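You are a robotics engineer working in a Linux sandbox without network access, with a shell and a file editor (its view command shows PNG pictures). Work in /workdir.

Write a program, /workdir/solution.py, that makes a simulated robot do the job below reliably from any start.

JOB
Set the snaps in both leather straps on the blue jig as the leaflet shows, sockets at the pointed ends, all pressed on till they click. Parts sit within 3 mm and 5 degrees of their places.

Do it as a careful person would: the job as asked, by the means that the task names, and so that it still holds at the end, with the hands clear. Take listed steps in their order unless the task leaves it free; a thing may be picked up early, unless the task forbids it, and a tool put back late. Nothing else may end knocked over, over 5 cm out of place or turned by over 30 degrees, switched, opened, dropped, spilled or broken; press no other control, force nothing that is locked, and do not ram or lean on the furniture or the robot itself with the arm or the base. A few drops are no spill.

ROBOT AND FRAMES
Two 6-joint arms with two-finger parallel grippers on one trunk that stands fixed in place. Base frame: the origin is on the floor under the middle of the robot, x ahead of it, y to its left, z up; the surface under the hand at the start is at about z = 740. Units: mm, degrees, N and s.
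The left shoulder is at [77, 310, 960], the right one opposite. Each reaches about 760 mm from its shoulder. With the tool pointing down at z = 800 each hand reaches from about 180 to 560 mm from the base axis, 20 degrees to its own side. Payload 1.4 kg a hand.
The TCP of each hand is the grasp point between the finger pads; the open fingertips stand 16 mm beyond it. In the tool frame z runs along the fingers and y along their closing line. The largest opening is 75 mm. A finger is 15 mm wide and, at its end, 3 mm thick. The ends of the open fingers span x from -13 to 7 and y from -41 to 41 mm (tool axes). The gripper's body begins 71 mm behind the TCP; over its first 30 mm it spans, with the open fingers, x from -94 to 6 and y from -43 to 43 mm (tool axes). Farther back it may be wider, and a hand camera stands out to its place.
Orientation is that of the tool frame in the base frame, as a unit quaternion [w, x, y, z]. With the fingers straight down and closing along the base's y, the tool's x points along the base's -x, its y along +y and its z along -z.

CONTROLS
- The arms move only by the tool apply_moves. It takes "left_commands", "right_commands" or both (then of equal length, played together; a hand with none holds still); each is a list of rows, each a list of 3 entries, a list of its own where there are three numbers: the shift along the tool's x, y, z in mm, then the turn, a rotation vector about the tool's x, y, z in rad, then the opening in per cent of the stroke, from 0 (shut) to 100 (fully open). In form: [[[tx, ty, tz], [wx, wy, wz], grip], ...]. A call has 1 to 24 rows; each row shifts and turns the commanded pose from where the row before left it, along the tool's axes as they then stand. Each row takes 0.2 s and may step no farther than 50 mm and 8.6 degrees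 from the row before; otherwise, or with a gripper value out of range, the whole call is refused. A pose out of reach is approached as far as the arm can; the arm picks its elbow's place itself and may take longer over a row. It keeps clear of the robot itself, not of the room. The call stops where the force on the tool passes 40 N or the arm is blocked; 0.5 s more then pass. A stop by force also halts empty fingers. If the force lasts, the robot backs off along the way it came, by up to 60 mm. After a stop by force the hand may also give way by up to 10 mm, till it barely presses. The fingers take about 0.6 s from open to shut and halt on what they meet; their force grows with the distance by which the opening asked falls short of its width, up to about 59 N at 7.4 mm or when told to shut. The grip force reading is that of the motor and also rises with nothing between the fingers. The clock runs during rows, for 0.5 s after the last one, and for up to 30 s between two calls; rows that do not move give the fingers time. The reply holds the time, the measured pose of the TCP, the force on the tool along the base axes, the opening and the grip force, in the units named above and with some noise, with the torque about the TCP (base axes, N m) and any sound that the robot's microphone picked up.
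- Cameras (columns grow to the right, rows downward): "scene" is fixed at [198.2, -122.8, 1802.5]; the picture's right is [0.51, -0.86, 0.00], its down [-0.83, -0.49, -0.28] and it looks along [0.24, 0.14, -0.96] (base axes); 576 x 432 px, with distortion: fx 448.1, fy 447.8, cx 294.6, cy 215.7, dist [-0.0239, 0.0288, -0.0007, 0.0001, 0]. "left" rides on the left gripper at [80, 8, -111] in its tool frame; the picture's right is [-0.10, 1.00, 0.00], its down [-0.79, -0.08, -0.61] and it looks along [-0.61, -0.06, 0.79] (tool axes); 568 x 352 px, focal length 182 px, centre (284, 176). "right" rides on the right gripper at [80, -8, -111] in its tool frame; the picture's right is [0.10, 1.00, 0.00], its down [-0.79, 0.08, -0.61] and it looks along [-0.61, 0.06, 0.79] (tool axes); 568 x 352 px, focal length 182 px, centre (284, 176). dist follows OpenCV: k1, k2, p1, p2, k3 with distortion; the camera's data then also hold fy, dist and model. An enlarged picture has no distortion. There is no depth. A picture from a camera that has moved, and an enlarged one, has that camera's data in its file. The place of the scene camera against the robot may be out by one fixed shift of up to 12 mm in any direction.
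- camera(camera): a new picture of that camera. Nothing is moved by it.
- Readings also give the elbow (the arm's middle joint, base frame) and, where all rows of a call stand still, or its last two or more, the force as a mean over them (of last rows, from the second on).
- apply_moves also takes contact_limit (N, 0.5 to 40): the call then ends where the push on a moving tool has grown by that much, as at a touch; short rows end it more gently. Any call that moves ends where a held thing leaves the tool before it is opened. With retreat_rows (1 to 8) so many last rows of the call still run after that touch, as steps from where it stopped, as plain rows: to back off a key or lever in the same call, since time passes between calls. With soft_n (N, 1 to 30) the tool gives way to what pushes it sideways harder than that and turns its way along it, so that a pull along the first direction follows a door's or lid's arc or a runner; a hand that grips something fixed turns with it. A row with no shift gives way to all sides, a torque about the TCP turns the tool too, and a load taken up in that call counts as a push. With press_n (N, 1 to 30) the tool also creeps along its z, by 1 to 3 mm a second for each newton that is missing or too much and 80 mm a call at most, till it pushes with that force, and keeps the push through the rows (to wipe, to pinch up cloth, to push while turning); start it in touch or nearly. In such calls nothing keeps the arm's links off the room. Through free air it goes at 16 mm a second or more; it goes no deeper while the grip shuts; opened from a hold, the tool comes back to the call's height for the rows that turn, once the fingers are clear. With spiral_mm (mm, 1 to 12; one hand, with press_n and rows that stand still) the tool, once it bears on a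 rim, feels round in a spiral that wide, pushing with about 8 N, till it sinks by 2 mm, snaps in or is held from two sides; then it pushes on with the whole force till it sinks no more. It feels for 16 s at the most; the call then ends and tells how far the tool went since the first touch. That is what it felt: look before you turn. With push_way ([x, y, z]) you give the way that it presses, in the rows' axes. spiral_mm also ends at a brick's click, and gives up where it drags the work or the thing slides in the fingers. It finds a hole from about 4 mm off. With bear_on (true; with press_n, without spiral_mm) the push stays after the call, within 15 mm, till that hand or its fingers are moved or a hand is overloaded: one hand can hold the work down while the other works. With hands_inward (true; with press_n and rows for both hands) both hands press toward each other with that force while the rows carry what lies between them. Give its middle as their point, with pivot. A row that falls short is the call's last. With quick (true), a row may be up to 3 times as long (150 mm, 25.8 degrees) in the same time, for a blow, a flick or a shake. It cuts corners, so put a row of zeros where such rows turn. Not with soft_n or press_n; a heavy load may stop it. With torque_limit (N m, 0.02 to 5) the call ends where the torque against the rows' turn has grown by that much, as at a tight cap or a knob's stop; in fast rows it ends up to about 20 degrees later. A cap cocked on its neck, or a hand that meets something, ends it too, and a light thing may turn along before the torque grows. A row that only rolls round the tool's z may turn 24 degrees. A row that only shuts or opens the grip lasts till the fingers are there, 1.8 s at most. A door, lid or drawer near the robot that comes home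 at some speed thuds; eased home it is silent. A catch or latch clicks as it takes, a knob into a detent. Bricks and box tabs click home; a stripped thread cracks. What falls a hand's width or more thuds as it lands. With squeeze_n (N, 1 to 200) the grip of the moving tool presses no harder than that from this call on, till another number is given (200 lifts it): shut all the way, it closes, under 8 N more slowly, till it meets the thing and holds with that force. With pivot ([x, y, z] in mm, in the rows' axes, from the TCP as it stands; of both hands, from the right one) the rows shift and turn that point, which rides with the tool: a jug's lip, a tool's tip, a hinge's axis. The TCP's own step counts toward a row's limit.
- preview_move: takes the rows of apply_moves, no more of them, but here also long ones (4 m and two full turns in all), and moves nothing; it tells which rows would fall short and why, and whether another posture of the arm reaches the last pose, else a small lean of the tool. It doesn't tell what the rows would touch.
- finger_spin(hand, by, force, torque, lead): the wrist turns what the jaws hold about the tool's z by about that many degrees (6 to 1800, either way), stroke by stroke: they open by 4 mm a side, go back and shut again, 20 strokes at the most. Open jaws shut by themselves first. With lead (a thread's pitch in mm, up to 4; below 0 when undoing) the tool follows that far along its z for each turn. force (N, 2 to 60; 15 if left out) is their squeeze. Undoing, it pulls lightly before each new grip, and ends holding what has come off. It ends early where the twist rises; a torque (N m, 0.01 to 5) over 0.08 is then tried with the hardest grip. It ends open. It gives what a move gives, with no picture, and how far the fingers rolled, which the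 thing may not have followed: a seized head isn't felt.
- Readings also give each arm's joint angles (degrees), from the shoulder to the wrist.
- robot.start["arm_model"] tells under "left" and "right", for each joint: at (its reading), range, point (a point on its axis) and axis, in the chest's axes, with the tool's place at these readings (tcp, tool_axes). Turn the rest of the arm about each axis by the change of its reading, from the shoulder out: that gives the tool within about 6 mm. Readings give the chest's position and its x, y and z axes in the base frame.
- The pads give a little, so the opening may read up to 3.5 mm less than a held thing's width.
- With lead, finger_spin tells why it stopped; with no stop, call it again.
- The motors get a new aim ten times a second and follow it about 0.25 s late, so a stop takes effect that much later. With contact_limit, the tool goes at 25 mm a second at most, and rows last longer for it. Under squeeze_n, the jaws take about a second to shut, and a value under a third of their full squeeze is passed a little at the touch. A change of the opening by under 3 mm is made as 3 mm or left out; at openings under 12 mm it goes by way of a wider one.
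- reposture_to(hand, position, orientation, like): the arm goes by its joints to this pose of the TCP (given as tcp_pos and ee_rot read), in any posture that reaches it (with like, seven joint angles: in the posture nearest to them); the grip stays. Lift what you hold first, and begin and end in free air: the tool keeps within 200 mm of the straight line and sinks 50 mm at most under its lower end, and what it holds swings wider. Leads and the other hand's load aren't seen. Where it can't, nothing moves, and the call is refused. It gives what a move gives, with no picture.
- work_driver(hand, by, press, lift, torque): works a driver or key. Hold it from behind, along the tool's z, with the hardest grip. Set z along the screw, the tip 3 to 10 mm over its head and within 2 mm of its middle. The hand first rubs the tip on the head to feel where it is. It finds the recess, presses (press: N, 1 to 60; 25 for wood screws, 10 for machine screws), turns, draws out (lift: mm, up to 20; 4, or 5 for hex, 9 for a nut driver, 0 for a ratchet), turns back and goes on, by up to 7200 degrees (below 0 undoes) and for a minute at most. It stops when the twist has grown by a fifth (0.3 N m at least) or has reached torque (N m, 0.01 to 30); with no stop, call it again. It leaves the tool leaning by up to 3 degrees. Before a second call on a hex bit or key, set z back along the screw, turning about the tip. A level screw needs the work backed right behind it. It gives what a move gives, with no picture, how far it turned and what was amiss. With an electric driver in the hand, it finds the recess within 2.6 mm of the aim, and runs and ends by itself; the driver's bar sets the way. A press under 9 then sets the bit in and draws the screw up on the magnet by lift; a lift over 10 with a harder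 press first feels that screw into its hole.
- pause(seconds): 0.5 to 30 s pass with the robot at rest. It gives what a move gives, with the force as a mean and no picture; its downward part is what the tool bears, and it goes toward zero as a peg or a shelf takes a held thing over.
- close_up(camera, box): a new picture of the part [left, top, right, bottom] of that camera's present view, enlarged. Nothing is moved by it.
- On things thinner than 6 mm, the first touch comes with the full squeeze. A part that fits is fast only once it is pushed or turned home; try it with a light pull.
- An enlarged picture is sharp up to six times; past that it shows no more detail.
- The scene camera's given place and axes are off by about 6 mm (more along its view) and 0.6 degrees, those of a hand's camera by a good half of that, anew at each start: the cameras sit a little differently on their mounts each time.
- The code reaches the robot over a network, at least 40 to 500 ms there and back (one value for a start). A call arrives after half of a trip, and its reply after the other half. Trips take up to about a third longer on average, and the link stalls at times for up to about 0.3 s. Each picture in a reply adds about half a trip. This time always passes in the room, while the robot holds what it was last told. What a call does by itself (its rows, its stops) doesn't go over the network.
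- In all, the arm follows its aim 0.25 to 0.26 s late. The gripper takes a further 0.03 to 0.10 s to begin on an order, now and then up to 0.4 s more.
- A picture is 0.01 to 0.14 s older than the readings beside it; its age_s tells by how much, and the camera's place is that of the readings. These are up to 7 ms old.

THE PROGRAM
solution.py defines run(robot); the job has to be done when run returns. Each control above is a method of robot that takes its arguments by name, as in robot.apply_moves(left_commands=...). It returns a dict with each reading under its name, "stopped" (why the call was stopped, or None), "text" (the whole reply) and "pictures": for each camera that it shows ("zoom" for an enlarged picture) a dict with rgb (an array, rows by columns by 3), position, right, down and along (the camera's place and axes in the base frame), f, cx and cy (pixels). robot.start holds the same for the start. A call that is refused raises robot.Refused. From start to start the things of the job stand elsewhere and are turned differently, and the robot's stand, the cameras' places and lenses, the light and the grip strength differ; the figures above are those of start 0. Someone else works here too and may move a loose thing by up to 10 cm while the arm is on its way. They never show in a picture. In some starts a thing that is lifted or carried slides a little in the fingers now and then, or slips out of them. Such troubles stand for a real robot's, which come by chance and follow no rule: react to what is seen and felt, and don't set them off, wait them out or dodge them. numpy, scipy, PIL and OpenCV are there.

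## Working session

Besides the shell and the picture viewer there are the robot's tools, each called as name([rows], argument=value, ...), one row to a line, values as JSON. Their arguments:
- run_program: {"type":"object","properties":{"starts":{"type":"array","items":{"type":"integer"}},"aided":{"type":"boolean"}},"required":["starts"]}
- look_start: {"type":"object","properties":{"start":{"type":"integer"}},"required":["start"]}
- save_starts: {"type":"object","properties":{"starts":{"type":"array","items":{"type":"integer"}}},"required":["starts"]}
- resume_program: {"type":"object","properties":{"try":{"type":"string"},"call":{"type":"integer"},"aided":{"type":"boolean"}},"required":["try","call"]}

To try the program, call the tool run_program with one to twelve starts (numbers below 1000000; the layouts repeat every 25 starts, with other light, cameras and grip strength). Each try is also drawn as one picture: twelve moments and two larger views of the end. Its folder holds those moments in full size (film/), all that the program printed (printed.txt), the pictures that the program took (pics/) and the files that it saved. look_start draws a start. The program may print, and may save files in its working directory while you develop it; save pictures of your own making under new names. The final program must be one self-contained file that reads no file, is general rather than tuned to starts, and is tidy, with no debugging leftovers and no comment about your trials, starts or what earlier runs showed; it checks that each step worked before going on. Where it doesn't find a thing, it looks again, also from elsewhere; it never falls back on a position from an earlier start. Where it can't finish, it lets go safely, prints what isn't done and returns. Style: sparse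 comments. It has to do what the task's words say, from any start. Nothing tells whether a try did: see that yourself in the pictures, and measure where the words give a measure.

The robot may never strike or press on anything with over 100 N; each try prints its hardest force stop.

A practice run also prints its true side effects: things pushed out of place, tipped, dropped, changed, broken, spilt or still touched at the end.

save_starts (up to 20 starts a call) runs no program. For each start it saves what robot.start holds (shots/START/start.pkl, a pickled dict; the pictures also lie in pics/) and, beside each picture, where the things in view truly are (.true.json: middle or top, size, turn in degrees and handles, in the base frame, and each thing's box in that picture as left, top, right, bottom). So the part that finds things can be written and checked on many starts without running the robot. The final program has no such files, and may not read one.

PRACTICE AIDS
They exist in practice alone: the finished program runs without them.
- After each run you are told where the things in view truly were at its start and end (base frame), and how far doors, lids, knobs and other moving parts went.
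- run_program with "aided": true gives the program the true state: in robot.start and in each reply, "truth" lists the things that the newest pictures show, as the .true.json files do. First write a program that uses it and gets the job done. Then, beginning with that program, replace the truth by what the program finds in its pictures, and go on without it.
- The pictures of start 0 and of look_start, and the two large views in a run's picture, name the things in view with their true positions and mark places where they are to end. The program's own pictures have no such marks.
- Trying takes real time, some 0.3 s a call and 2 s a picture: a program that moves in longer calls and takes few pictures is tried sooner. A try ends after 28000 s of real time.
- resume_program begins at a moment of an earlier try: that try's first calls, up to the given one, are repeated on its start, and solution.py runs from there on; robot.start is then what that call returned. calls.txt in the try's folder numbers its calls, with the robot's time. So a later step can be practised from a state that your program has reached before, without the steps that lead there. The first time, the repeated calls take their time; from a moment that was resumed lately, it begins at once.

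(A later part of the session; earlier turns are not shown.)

View /workdir/tmp/a.png

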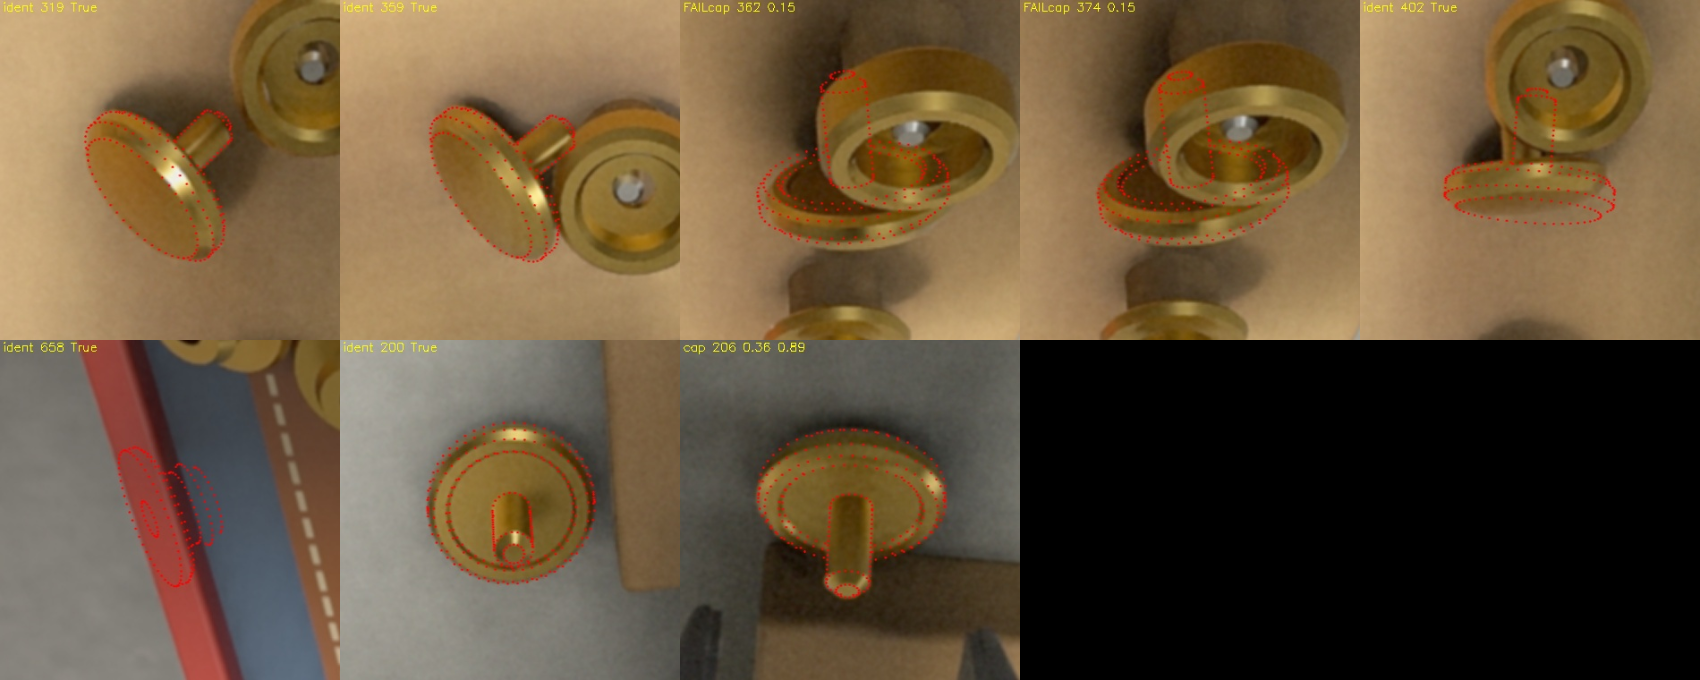

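```bash
cd /workdir && wc -l src/*.py && cat src/a_geometry.py src/b_vision.py src/c_things.py src/d_belief.py
```

```text
  190 src/a_geometry.py
  236 src/b_vision.py
  165 src/c_things.py
   87 src/d_belief.py
  231 src/e_arm.py
  244 src/f_scene.py
  133 src/g_job.py
  306 src/h_parts.py
  229 src/i_straps.py
   46 src/j_run.py
 1867 total
"""Sets the snaps in two leather straps on the blue jig, guided by the hand cameras."""
import re
from collections import namedtuple
from functools import cached_property
from itertools import islice, product

import cv2
import numpy as np
from numpy.linalg import norm
from scipy.linalg import block_diag
from scipy.optimize import least_squares
from scipy.spatial.transform import Rotation

UP = np.array([0., 0., 1.])


class Trouble(Exception):
    """The job cannot go on."""


class Setback(Trouble):
    """A step has not worked and may be tried again."""


# ---------------------------------------------------------------- geometry

def vec(*v):
    return np.array(v, float)


def unit(v):
    return np.asarray(v, float) / (norm(v, axis=-1, keepdims=True) + 1e-12)


def spin(w):
    return cv2.Rodrigues(np.asarray(w, float))[0]


def unspin(R):
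    return Rotation.from_matrix(R).as_rotvec()


def about(axis, deg):
    c, s = np.cos(np.radians(deg)), np.sin(np.radians(deg))
    i, j = (axis + 1) % 3, (axis + 2) % 3
    R = np.eye(3)
    R[i, i], R[i, j], R[j, i], R[j, j] = c, -s, s, c
    return R


def wrap(deg):
    return (deg + 180) % 360 - 180


def bearing(v):
    return np.degrees(np.arctan2(v[1], v[0]))


def heading(deg):
    return about(2, deg)[:, 0]


def tipped(R):
    return np.degrees(np.arccos(np.clip(R[2, 2], -1, 1)))


def ranked(plans):
    return [plan for _, plan in sorted(plans, key=lambda plan: -plan[0])]


def cross_matrix(v):
    return np.array([[0, -v[2], v[1]], [v[2], 0, -v[0]], [-v[1], v[0], 0]])


def carried(lever):
    """Turns a twist about one point into the twist about a point that lies lever away."""
    return np.block([[np.eye(3), -cross_matrix(lever)], [np.zeros((3, 3)), np.eye(3)]])


def attitude(toward, lean, cant=0.):
    """Fingers down, leaning toward a bearing; cant tips their closing line."""
    return about(2, toward) @ about(0, cant) @ about(1, -lean) @ np.diag([-1., 1., -1.])


class Pose:
    def __init__(self, p=(0, 0, 0), R=np.eye(3)):
        self.p, self.R = np.array(p, float), R

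    def __call__(self, X):
        return np.asarray(X, float) @ self.R.T + self.p

    def __mul__(self, other):
        return Pose(self(other.p), self.R @ other.R)

    def __add__(self, shift):
        return Pose(self.p + shift, self.R)

    @property
    def inv(self):
        return Pose(-self.p @ self.R, self.R.T)

    @property
    def yaw(self):
        return bearing(self.R[:, 0])

    def nudged(self, twist):
        return Pose(self.p + twist[:3], spin(twist[3:]) @ self.R)

    def turned(self, axis, deg, pivot):
        turn = spin(axis * np.radians(deg))
        return Pose(pivot + turn @ (self.p - pivot), turn @ self.R)

    def twist_to(self, other):
        return np.r_[other.p - self.p, unspin(other.R @ self.R.T)]


def flat(p, yaw):
    return Pose(p, about(2, yaw))


class Linkage:
    """One arm's kinematics. Joints: yaw, shoulder, elbow, pitch, swing, roll, in degrees."""
    SKEW = 13.8
    MOTORS = [0, 1, 3, 4, 5, 6]
    # The front upper edge (x, z) of the robot's body, and balls on the hand that the robot keeps clear of it.
    BODY = vec(143, 857)
    BALLS = vec([0, 0, 16, 40], [0, 0, -30, 52], [-44, 45, -80, 48], [-44, -45, -80, 48], [-94, 0, -75, 60],
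                [100, 0, -115, 32], [-44, 0, -166, 46])

    def __init__(self, model, chest):
        point, axis = np.array(model['point']) + chest, np.array(model['axis'])
        self.base = vec(*point[0][:2], point[1][2])
        self.offset = norm((point[1] - point[0])[:2])
        wrist = point[5] + axis[5] * ((point[6] - point[5]) @ axis[5])
        self.upper, self.fore = norm(point[3] - point[1]), norm(point[4] - point[3])
        self.link = norm(wrist - point[4])
        self.wrist = np.array(model['tool_axes']) @ (wrist - model['tcp'] - chest)
        q = self.joints(Pose(model['tcp'] + chest, np.transpose(model['tool_axes'])))
        self.signs = np.sign([a @ b for a, (_, b) in zip(axis[self.MOTORS], self.chain(q)[1])])
        self.zero = q - self.signs * np.array(model['at'])[self.MOTORS]
        self.shunned = []

    def angles(self, readings):
        return self.zero + self.signs * np.array(readings)[self.MOTORS]

    def chain(self, q):
        R, p, joints = about(2, q[0]), self.base, [(self.base, UP)]
        p = p + R[:, 0] * self.offset
        for angle, length in zip(q[1:4], (self.upper, self.fore, self.link)):
            joints.append((p, R[:, 1]))
            R = R @ about(1, angle)
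            p = p + R[:, 2] * length
        joints.append((p, -R[:, 0]))
        R = R @ about(0, -q[4])
        joints.append((p, R[:, 2]))
        R = R @ about(2, q[5])
        return Pose(p - R @ self.wrist, R), joints

    def pose(self, q):
        return self.chain(q)[0]

    def jacobian(self, q):
        tool, joints = self.chain(q)
        return np.array([np.r_[cross_matrix(a) @ (tool.p - p), a] for p, a in joints]).T

    def solve(self, tool):
        """The joints for a pose, and how much farther the arm could stretch."""
        w = tool(self.wrist) - self.base
        out = unit([w[0], w[1], 0])
        side, z = vec(-out[1], out[0], 0), tool.R[:, 2]
        d = unit(z - side * (z @ side))
        k = w - d * self.link - out * self.offset
        r, h = k @ out, k[2]
        span = np.hypot(r, h)
        bend = np.arccos(np.clip((span ** 2 - self.upper ** 2 - self.fore ** 2) / (2 * self.upper * self.fore), -1, 1))
        shoulder = np.arctan2(r, h) - np.arctan2(self.fore * np.sin(bend), self.upper + self.fore * np.cos(bend))
        pitch = np.arctan2(d @ out, d[2]) % (2 * np.pi) - shoulder - bend
        x = cross_matrix(side) @ d
        roll = np.arctan2(tool.R[:, 0] @ cross_matrix(z) @ x, tool.R[:, 0] @ x)
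        return np.degrees([np.arctan2(w[1], w[0]), shoulder, bend, pitch, np.arcsin(z @ side), roll]), self.upper + self.fore - 2.5 - span

    def joints(self, tool):
        return self.solve(tool)[0]

    def room(self, tool):
        """Least distance from a limit or from a posture that was not reached, in mm or in degrees; negative when out of reach."""
        q, stretch = self.solve(tool)
        gap = norm(np.maximum(tool(self.BALLS[:, :3])[:, ::2] - self.BODY, 0), axis=1) - self.BALLS[:, 3]
        limits = 155 - q[2], 85 - abs(q[3] - self.SKEW), 85 - abs(q[4]), 116 - abs(q[5])
        return min(stretch, gap.min() - 8, *limits, *(norm(q - posture) - 5 for posture in self.shunned))


# ---------------------------------------------------------------- pictures

class Picture:
    def __init__(self, shot, pose, screens):
        self.rgb = cv2.GaussianBlur(shot['rgb'].astype(np.float32), (0, 0), .7)
        self.f, self.centre, self.pose = shot['f'], vec(shot['cx'], shot['cy']) - .5, pose
        self.free = np.zeros(self.rgb.shape[:2], np.uint8)
        self.free[3:-3, 3:-3] = 1
        self.free = self.without(screens)

    def pixel(self, X):
        d = self.pose.inv(X)
        return self.centre + self.f * d[..., :2] / np.maximum(d[..., 2:], 5.)

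    def ray(self, uv):
        return self.pose.R @ vec(*(uv - self.centre) / self.f, 1)

    def on_level(self, uv, z):
        ray = self.ray(uv)
        return self.pose.p + ray * (z - self.pose.p[2]) / ray[2]

    @cached_property
    def slant(self):
        """Direction of the edges at each pixel, as a doubled angle; faint ones count less."""
        gv, gu = np.gradient(np.log(self.rgb + 25), axis=(0, 1))
        power = cv2.dilate(np.sum(gu ** 2 + gv ** 2, 2), np.ones((3, 3))) + .003
        return np.dstack([np.sum(gu ** 2 - gv ** 2, 2), np.sum(2 * gu * gv, 2)]) / power[..., None]

    def scale(self, X):
        return self.f / max(self.pose.inv(X)[2], 5.)

    def without(self, screens):
        """Mask of what is left in view behind convex bodies, each given by its corners."""
        free = self.free.copy()
        for corners in screens:
            depth = self.pose.inv(corners)[:, 2] - 10
            ahead = depth > 0
            cuts = [a + (b - a) * s / (s - t) for a, s in zip(corners[ahead], depth[ahead]) for b, t in zip(corners[~ahead], depth[~ahead])]
            if ahead.any():
                outline = cv2.convexHull(np.round(self.pixel(np.vstack([corners[ahead], *cuts]))).astype(np.int32))
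                cv2.fillConvexPoly(free, outline, 0)
                cv2.polylines(free, [outline], True, 0, 3)
        return free

    def project(self, pose, edges):
        """Those of a thing's edges that show from here: points, pixels, outward directions in the picture, looks."""
        X, face = pose(edges[:, :3]), edges[:, 13]
        uv = self.pixel(X)
        along, out, down = (self.pixel(X + way @ pose.R.T) - uv for way in (.2 * edges[:, 3:6], .2 * edges[:, 6:9], -np.outer(face, UP)))
        across = unit(along[:, ::-1] * [-1, 1])
        across *= np.sign(np.sum(across * out, 1))[:, None]
        width = np.sum(down * across, 1) * np.sign(face)
        shows = (edges[:, 14] < width) & (width <= edges[:, 15])
        return X[shows], uv[shows], across[shows], edges[shows, 9:13]


def sample(image, uv, how=cv2.INTER_LINEAR):
    grid = uv.reshape(len(uv), -1, 2).astype(np.float32)
    return cv2.remap(image, grid, None, how).reshape(uv.shape[:-1] + image.shape[2:])


def edge_rows(X, along, out, step=(0, 0, 0), thread=False, face=0., over=-np.inf, under=np.inf):
    """Points of an edge or a thread, with direction, outward normal and the step in colour across it.

    An upright face may reach down from the edge (or up, if negative); the edge counts while that face looks over and under so many pixels wide.
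    """
    return np.column_stack([np.broadcast_to(c, (len(X), n)) for c, n in
                            ((X, 3), (along, 3), (out, 3), (step, 3), (thread, 1), (face, 1), (over, 1), (under, 1))])


def moved(edges, pose):
    return np.c_[pose(edges[:, :3]), edges[:, 3:6] @ pose.R.T, edges[:, 6:9] @ pose.R.T, edges[:, 9:]]


def circle(centre, radius, count=32, **options):
    out = np.array([heading(a) for a in (np.arange(count) + .5) * 360 / count])
    return edge_rows(centre + radius * out, np.cross(UP, out), out, **options)


def segment(a, b, **options):
    count = int(norm(b - a) / 4) + 1
    X = a + np.outer((np.arange(count) + .5) / count, b - a)
    return edge_rows(X, unit(b - a), np.cross(unit(b - a), UP), **options)


def polygon(outline, z, **options):
    return np.vstack([segment(vec(*a, z), vec(*b, z), **options) for a, b in zip(outline, np.roll(outline, -1, 0))])


def rectangle(x0, x1, y0, y1):
    return np.array([[x0, y0], [x1, y0], [x1, y1], [x0, y1]], float)


def solid(outline, low, high):
    return np.array([[*p, z] for p in outline for z in (low, high)])


def peaks(profile):
    """For the inner samples of each row: whether it is a peak, and where between the samples that lies."""
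    before, here, after = profile[:, :-2], profile[:, 1:-1], profile[:, 2:]
    return (here >= after) & (here > before), np.clip((before - after) / (2 * (before - 2 * here + after) - 1e-9), -1, 1)


def nearest_edges(picture, uv, across, looks, reach):
    """How far across each expected edge the picture shows one, and how clearly: told by colour, placed by brightness."""
    k = np.arange(-reach - 2.5, reach + 2.6, .5)
    line = uv[:, None] + k[:, None] * across[:, None]
    colour = sum(sample(picture.rgb, line + j * across[:, None, ::-1] * [-1, 1]) for j in (-1, 0, 1)) / 3
    level, step, thread = np.log(colour + 25), looks[:, :3], looks[:, 3:] > 0
    change = np.where(thread[..., None], level[:, 3:-3] - (level[:, :-6] + level[:, 6:]) / 2, level[:, 4:-2] - level[:, 2:-4])
    slope = np.where(step.any(1)[:, None], np.einsum('ijk,ik->ij', change, step), norm(change, axis=2) / 1.7)
    rows, k, strength = np.arange(len(uv)), k[4:-4], slope[:, 1:-1]
    merit = peaks(slope)[0] * (np.minimum(strength, .07) + .1 * strength) * np.exp(-.5 * (k / reach) ** 2)
    best = merit.argmax(1)
    clear = np.clip(strength[rows, best] / .045, 0, 1) * (merit[rows, best] > 0)
    rise = colour[:, 4:-2] ** 1.5 - colour[:, 2:-4] ** 1.5
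    light, sense = rise @ [.45, .9, .15], np.sign(step.sum(1))[:, None]
    sharp = np.where(thread, slope, np.where(sense, sense * light, np.hypot(light, rise[..., 0] - rise[..., 2])))
    peak, finer = peaks(sharp)
    near = peak * sharp[:, 1:-1] * np.maximum(1 - ((k - k[best, None]) / 2) ** 2, 0)
    best = near.argmax(1)
    return k[best] + .5 * finer[rows, best], clear * (near[rows, best] > 0)


# Share is the part of the edges that agree among those that fix the least certain direction; bulk is that among all.
Fit = namedtuple('Fit', 'pose doubt share bulk')


def fit_edges(picture, edges, expected, doubt, screens=(), start=None, slack=0.):
    """The pose that lays a thing's edges on the picture's."""
    free, prior, pose = picture.without(screens), np.linalg.inv(doubt), start or expected
    grain = max(1., (picture.f / 180) ** .5)
    reach = None
    for _ in range(12):
        X, uv, across, looks = picture.project(pose, edges)
        local = picture.pose.inv(X)
        keep = (sample(free, uv, cv2.INTER_NEAREST) > 0) & (local[:, 2] > 40)
        if keep.sum() < 15:
            return Fit(expected, doubt, 0., 0.)
        X, uv, across, looks, local = X[keep], uv[keep], across[keep], looks[keep], local[keep]
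        m = np.c_[across, -np.sum(across * local[:, :2], 1) / local[:, 2]] * picture.f / local[:, 2:] @ picture.pose.R.T
        J = np.c_[m, np.cross(X - pose.p, m)]
        if reach is None:
            spread = slack * picture.scale(pose.p) or 2.5 * np.sqrt(np.sum(J @ doubt * J, 1).mean())
            reach = np.clip(spread, 3 * grain, 12 * grain)
        gap, clear = nearest_edges(picture, uv, across, looks, reach)
        back, shift, weight = pose.twist_to(expected), np.zeros(6), 4 / grain ** 2 / (1 + len(X) / 60)
        for width in (reach, reach / 2, reach / 4):
            w = weight * clear / (1 + ((gap - J @ shift) / width) ** 2)
            known = J.T * w @ J + prior
            shift = np.linalg.solve(known, J.T @ (w * gap) + prior @ back)
        pose, moved = pose.nudged(shift), abs(J @ shift).mean()
        if reach <= 2 * grain and moved < .1:
            break
        reach = max(2 * grain, reach * (.85 if moved > reach / 6 else .55))
    agree = (abs(gap - J @ shift) < .8 * grain) & (clear > .4)
    ways = unit(np.c_[J[:, :2], (J[:, 5] - np.cross(X.mean(0) - pose.p, m)[:, 2]) / 60])
    share = np.linalg.eigvals(np.linalg.solve(ways.T @ ways + np.eye(3), ways[agree].T @ ways[agree] + np.eye(3) / 2)).real.min()
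    return Fit(pose, np.linalg.inv(known), share, agree.mean())


def match_shape(picture, edges, pose, reach, free=None):
    """Where in the picture, within reach mm, a small thing's edges fit best, and how well."""
< truncated lines 368-388 >
... v - span] + finer, score[v, u]


def colour_classes(rgb, seen):
    """Masks of the job's colours in a view from above, with the table taken as grey."""
    level = np.log(rgb + 8)
    tint = level[..., ::2] - level[..., 1:2]
    dull = seen & (norm(tint, axis=2) < .17)
    r, b = np.moveaxis(tint - (np.median(tint[dull], 0) if dull.any() else 0), 2, 0)
    light = np.where(seen, level.mean(2), 0)
    neutral, tan = np.hypot(r, b) < .16, r > .13 - .56 * b
    dark = cv2.morphologyEx(light, cv2.MORPH_CLOSE, np.ones((17, 17))) - light > .33
    classes = dict(blue=(b - r > .37) & (b > .13), red=(r > .2) & (b > -.13), wood=(b < -.22) & ~tan,
                   brown=tan & (b < -.15) & (r > .25), black=neutral & dark, table=neutral & ~dark)
    return {name: (mask & seen).astype(np.float32) for name, mask in classes.items()}


def sweep(picture, shape, level, around, radius, screens=()):
    """Places of a flat thing's colours within radius of a point, best first."""
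    cell, half = 3, 52
    ticks = np.arange(-radius // cell - half, radius // cell + half + 1) * cell
    grid = np.dstack([*np.meshgrid(around[0] + ticks, around[1] + ticks), np.full((len(ticks),) * 2, level)])
    uv = picture.pixel(grid)
    seen = (sample(picture.without(screens), uv, cv2.INTER_NEAREST) > 0) & (picture.pose.inv(grid)[..., 2] > 40)
    classes = colour_classes(sample(picture.rgb, uv), seen)
    scores, yaws = [], range(0, 360, 6)
    for yaw in yaws:
        score = 0
        for name, outline, inside, beside in shape.paint:
            body = np.zeros((2 * half + 1,) * 2, np.float32)
            cv2.fillPoly(body, [np.round(outline @ about(2, yaw)[:2, :2].T / cell + half).astype(np.int32)], 1)
            pattern = inside * body + beside * (cv2.dilate(body, np.ones((9, 9))) - body)
            score = score + cv2.matchTemplate(classes[name], pattern, cv2.TM_CCORR)
        scores.append(score * cell ** 2 / cv2.contourArea(shape.outline.astype(np.float32)))
    places = grid[half:-half, half:-half]
    best, turn = np.max(scores, 0) * (places[..., 0] < shape.farthest), np.argmax(scores, 0)
    while best.max() > .2:
        at = np.unravel_index(best.argmax(), best.shape)
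        yield flat(places[at], yaws[turn[at]])
        best[norm(places - places[at], axis=2) < 110] = 0


def dark_tip(picture, X):
    """Middle of the topmost 7 square mm of the dark finger that ends near X."""
    scale = picture.scale(X)
    low = np.maximum(picture.pixel(X) - 10 * scale, 0).astype(int)
    patch = picture.rgb[low[1]:low[1] + int(24 * scale), low[0]:low[0] + int(20 * scale)].mean(2).astype(np.uint8)
    dark = cv2.threshold(patch, 0, 1, cv2.THRESH_BINARY_INV | cv2.THRESH_OTSU)[1]
    labels = cv2.connectedComponents(dark)[1]
    v, u = np.nonzero(labels == np.bincount(labels.ravel(), dark.ravel()).argmax())
    return low + np.c_[u, v][:int(7 * scale ** 2)].mean(0)


# ---------------------------------------------------------------- the things of the job

TABLE = 740.
HOLES, STANDS = (-85, -43, 43, 85), (-75, -25, 25, 75)
ROWS = {'brass': 24, 'nickel': -30}
POCKET_DEPTH, PEDESTAL, RAILS, LEATHER, STRAP_TOP = 3.6, 8., 14., 3.5, 3.8
WARM, BRIGHT = vec(1, 0, -1), vec(1, 1, 1) / 3


class Slab:
    """A flat thing; its frame lies in its top face. Its blocks are boxes that the hands keep clear of."""

    def __init__(self, name, outline, height, colour, step, farthest, bevel=0.):
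        self.name, self.outline, self.height, self.farthest = name, outline, height, farthest
        creased, contour = height > 5, outline - bevel * np.sign(outline)
        self.edges = np.vstack([polygon(contour, 0, step=step, face=height, under=.7 * creased),
                                polygon(contour, -height, step=step, face=-height, over=3.5 * creased)]
                               + [polygon(outline, 0, step=-BRIGHT, face=height, over=.7)] * creased)
        self.corners = solid(outline, -height, 0)
        self.blocks = [(self.corners.min(0), self.corners.max(0))]
        self.paint = [(colour, outline, 1, -1), ('table', outline, -.7, 0)]


def jig_shape():
    shape = Slab('jig', rectangle(-135, 135, -59, 59), 15.8, 'blue', WARM, 680)
    fence = [segment(vec(-135 * way, y, z), vec(135 * way, y, z), **looks) for way, y, z, looks in (
        (1, 53.5, 5.5, dict(step=-WARM, face=5.5, under=.7)), (1, 53.5, 0, dict(step=BRIGHT / 3 - WARM, face=-5.5, over=.7)),
        (1, 53.5, 5.5, dict(step=-BRIGHT, face=5.5, over=3.5)), (-1, 59.1, 5.5, dict(step=-WARM, face=21.3, under=.7)),
        (-1, 59.1, 5.5, dict(step=-BRIGHT, face=21.3, over=.7)), (-1, 59.1, 0, dict(step=-WARM, face=-5.5, over=3.5)))]
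    x, y, z = shape.edges[:, :3].T
    fenced, labelled = (y > 58.5) & (z == 0), (y < -58.5) & (abs(x) < 48) & (shape.edges[:, 14] > 0)
    shape.edges = np.vstack([shape.edges[~fenced & ~labelled], *fence])
    shape.paint.append(('red', rectangle(-135, 135, 53, 59), 4, 2))
    shape.blocks.append(((-135, 53, 0), (135, 59, 6)))
    return shape


def board_shape():
    shape = Slab('board', rectangle(-105, 105, -55, 55), 12., 'wood', -WARM, 720, bevel=.5)
    shape.blocks += [((x - 6, y - 6, 0), (x + 6, y + 6, PEDESTAL)) for x in STANDS for y in (-26, 26)]
    return shape


def strap_shape(colour):
    outline = vec([-125.5, -3], [-110, -16], [108, -16], [108, 16], [-110, 16], [-125.5, 3])
    shape = Slab(colour + ' strap', outline, LEATHER, colour, -WARM if colour == 'brown' else BRIGHT, 880)
    seams = [segment(vec(-100, y, .3), vec(100, y, .3), step=BRIGHT, thread=True) for y in (-13.25, 13.25)]
    holes = [circle(vec(x, 0, 0), 2.9, 12) for x in HOLES]
    ends = shape.edges[abs(shape.edges[:, 7]) < .95]
    shape.edges = np.vstack([shape.edges if colour == 'brown' else ends, *seams, *holes])
    return shape


class Turned:
    """A turned part, from its profile (radius, height) up the outside and in to the axis; its frame lies in its foot.

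    Tiers (radius, height) are what the hands keep clear of; tilts are those at which it comes to rest.
    """

    def __init__(self, name, profile, tiers=(), tilts=()):
        self.name, self.profile, self.tilts = name, vec(*profile), tilts
        self.radius, self.height = self.profile.max(0)
        self.rings = np.vstack([circle(z * UP, r, int(12 + 4 * r)) for r, z in profile if r])
        self.corners = self.rings[::4, :3]
        self.middle = UP * np.mean([z for r, z in profile if r == self.radius])
        self.blocks = [((-r, -r, 0), (r, r, z)) for r, z in tiers]

    def resting(self, R, X):
        """The pose in which it lies, so turned, on a surface at X."""
        return Pose(X - R @ self.middle * [1, 1, 0] - (self.corners @ R[2]).min() * UP, R)

    def edges(self, eye):
        """The rings and upright outlines that can be seen from a point in the part's frame."""
        side = unit(np.cross(UP, eye))
        walls = [edge_rows(s * r * side + np.outer(np.arange(z + .3, top, .6), UP), UP, s * side)
                 for (r, z), (above, top) in zip(self.profile, self.profile[1:]) if r == above and top > z + 1 for s in (-1, 1)]
        rows = np.vstack([self.rings, *walls])
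        sight = rows[:, None, :3] + np.arange(.4, 16, .4)[:, None] * unit(eye)
        section = np.c_[norm(sight[..., :2], axis=2).ravel(), sight[..., 2].ravel()]
        body = np.zeros((200, 300), np.uint8)
        cv2.fillPoly(body, [np.round(np.vstack([[0, 0], self.profile]) * 10).astype(np.int32)], 1)
        blocked = sample(cv2.erode(body, np.ones((3, 3))), section.reshape(len(rows), -1, 2) * 10, cv2.INTER_NEAREST)
        return rows[~blocked.any(1)]


JIG = jig_shape()
POCKETS = vec(*product(HOLES, ROWS.values(), [0]))
POCKET, FILLED_POCKET = circle(0, 10.6, 20, step=BRIGHT), circle(0, 10.3, 20, step=-WARM)
BOARD = board_shape()
STRAPS = {'brass': strap_shape('brown'), 'nickel': strap_shape('black')}
STRAP_ENDS = vec([HOLES[0], 0, 0], [HOLES[-1], 0, 0])
# The rails, their crossbar and the leaflet's stand, from the brown strap as it lies on them.
RACK = [((-74, -24.5, -18), (-62, 86, -3.5)), ((54, -24.5, -18), (66, 86, -3.5)), ((-68, 16, -18), (60, 46, -11)),
        ((-300, 90, -18), (300, 300, 40)), ((-300, 110, 40), (300, 300, 300))]
CAP = Turned('cap', [(8.6, 0), (10, 1.15), (10, 2.95), (9.25, 3.85), (7.75, 3.85), (7.4, 3.3), (2.25, 3.3), (2.25, 13), (1.2, 14), (0, 14)],
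             [(9, 3.8), (2.2, 14)], (0, 128))
SOCKET = Turned('socket', [(9.5, 0), (9.5, 4.9), (8.45, 6.2), (6.85, 6.2), (6.1, 5.4), (6.1, 1.5), (2.5, 1.5), (2.5, 0)], [(8.5, 6.2)], (0, 90, 180))
STUD = Turned('stud', [(9.5, 0), (9.5, 1.4), (8.9, 2), (5, 2), (5, 4.8), (5.7, 6.2), (4.7, 8), (2.5, 8), (2.5, 0)],
              [(8.5, 2), (5, 8)], (0, 128, 180))
MOUTH = Turned('pocket', [(10.6, POCKET_DEPTH), (0, POCKET_DEPTH)])
POST = Turned('post', [(2.25, 0), (2.25, 5.8), (1.2, 6.8), (0, 6.8)])


def tumbles(tilts, step):
    """Ways that a turned part may lie."""
    return [about(2, way) @ about(1, tilt) for tilt in tilts
            for way in np.linspace(0, 360, max(1, round(360 / step * np.sin(np.radians(tilt)))), endpoint=False)]


def gripper(opening):
    """Convex bodies that together cover the fingers and the palm, in the tool frame."""
    tip = [(7, -.3, 16.5), (7, 3.3, 16.5), (-6, -.3, 16.5), (-6, 3.3, 16.5), (7, -.3, -14), (7, 10.5, -14), (-28, -.3, -14)]
    root = [(7, -.3, -12), (7, 10, -12), (-26, -.3, -12), (7, -.3, -68), (7, 26, -55), (7, 26, -68), (-94, -.3, -72)]
    fingers = [(vec(*body) + [0, opening / 2, 0]) * [1, side, 1] for body in (tip, root) for side in (-1, 1)]
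    return fingers + [solid(rectangle(-94, 8, -45, 45), -120, -63)]


def skin(opening):
    """Points all over the hand, with its camera and its motor, in the tool frame."""
    z = np.r_[-70:0:10, 0:17:4]
    back = np.interp(z, (-70, -14, 16), (-94, -28, -5))
    thick = np.interp(z, (-58, -14, 16), (26, 10.5, 3))
    fingers = [(x, side * (opening / 2 + t), z) for z, b, t in zip(z, back, thick)
               for x in np.linspace(b, 7, 6) for side in (-1, 1)]
    palm = [(x, y, -71) for x in np.linspace(-94, 6, 8) for y in (-43, -20, 0, 20, 43)]
    return np.vstack([fingers, palm, solid(rectangle(-135, -94, -35, 35), -190, -110), solid(rectangle(65, 100, -25, 25), -130, -100)])


class Obstacles:
    """Boxes, each given by a frame and two corners."""

    def __init__(self, boxes):
        self.R = np.array([frame.R for frame, _, _ in boxes])
        self.low, self.high = (np.array([box[i] + box[0].p @ box[0].R for box in boxes])[:, None] for i in (1, 2))

    def clearance(self, X):
        """Least distance of points from them; negative inside one."""
        Y = X @ self.R
        beyond = np.maximum(self.low - Y, Y - self.high)
        return (norm(np.maximum(beyond, 0), axis=2) + np.minimum(beyond.max(2), 0)).min()


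class Thing:
    """Something that lies on the table, rests on another thing or rides in a hand."""

    def __init__(self, shape, pose, base=None, metal=None):
        self.shape, self.metal, self.name = shape, metal, f'{metal} {shape.name}' if metal else shape.name
        self.put(pose, base)

    def put(self, pose, base=None):
        self.base, self.local, self.astray = base, base.pose.inv * pose if base else pose, False

    @property
    def pose(self):
        return self.base.pose * self.local if self.base else self.local

    @property
    def corners(self):
        return self.pose(self.shape.corners)

    def lose(self):
        self.put(self.pose)
        self.astray = True


# ---------------------------------------------------------------- where the hands truly are

def spread(mm, deg):
    return np.diag(np.r_[np.broadcast_to(mm, 3), np.radians(np.broadcast_to(deg, 3))] ** 2)


class Belief:
    """Kalman filter over the landmarks' poses and each arm's errors: joint offsets, tool offset, a local remainder."""
    LOCAL = spread(2.5, .5)
    RESTING = spread((0, 0, .3), (.04, .04, 0))
    LEANING = spread((0, 0, 8), (5, 5, 0))
    ADRIFT = spread((100, 100, 0), (0, 0, 45))

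    def __init__(self):
        self.x, self.P = np.zeros(0), np.zeros((0, 0))
        self.index, self.origin, self.posture = {}, {}, {}

    def enter(self, key, *doubts):
        start = len(self.x)
        self.P = block_diag(self.P, *doubts)
        self.x = np.r_[self.x, np.zeros(len(self.P) - start)]
        self.index[key] = np.arange(start, len(self.x))

    def add_arm(self, arm):
        self.enter(arm, np.diag(np.radians([.7, 1, 1.5, 2.5, 2.5, 2.5]) ** 2), spread(4, .5), self.LOCAL)
        self.posture[arm] = np.zeros(6)

    def add_landmark(self, thing, level=True):
        self.enter(thing, self.ADRIFT + (self.RESTING if level else self.LEANING))
        self.origin[thing] = thing.pose

    def forget(self, thing):
        self.origin.pop(thing, None)
        self.index.pop(thing, None)

    def nearness(self, arm, q):
        return np.exp(-norm(q - self.posture[arm]) / 30)

    def true_tool(self, arm, read):
        joints, offset, local = self.x[self.index[arm]].reshape(3, 6)
        q = arm.linkage.joints(read)
        tool = arm.linkage.pose(q + np.degrees(joints)) * arm.linkage.pose(q).inv * read * Pose().nudged(offset)
        return tool.nudged(local * self.nearness(arm, q))

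    def reading_for(self, arm, tool):
        read = tool
        for _ in range(3):
            read = read.nudged(self.true_tool(arm, read).twist_to(tool))
        return read

    def age(self, arm):
        """Lets the local remainder fade with the way that the arm has gone since the last look."""
        q, i = arm.joints, self.index[arm][12:]
        keep = min(self.nearness(arm, q), .99)
        self.x[i] *= keep
        self.P[i] *= keep
        self.P[:, i] *= keep
        self.P[np.ix_(i, i)] += (1 - keep ** 2) * self.LOCAL
        self.posture[arm] = q

    def sensitivity(self, arm, thing):
        tool, A = arm.pose, np.zeros((6, len(self.x)))
        errors = np.c_[arm.linkage.jacobian(self.posture[arm]), block_diag(tool.R, tool.R), np.eye(6)]
        A[:, self.index[arm]] = -carried(thing.pose.p - tool.p) @ errors
        if thing in self.index:
            A[:, self.index[thing]] = np.eye(6)
        return A

    def doubt(self, arm, thing):
        A = self.sensitivity(arm, thing)
        return A @ self.P @ A.T

    def unsettle(self, thing):
        self.P[np.ix_(self.index[thing], self.index[thing])] += self.ADRIFT

    def learn(self, arm, thing, seen, doubt):
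        """Takes over a landmark's pose as fitted in this arm's picture."""
        before, relative = self.doubt(arm, thing), arm.pose.inv * seen
        gain = self.P @ self.sensitivity(arm, thing).T @ np.linalg.inv(before)
        for _ in range(4):
            self.x += gain @ thing.pose.twist_to(arm.pose * relative)
            for landmark, origin in self.origin.items():
                landmark.put(origin.nudged(self.x[self.index[landmark]]))
        self.P -= gain @ (before - doubt) @ gain.T
        self.P = (self.P + self.P.T) / 2
```

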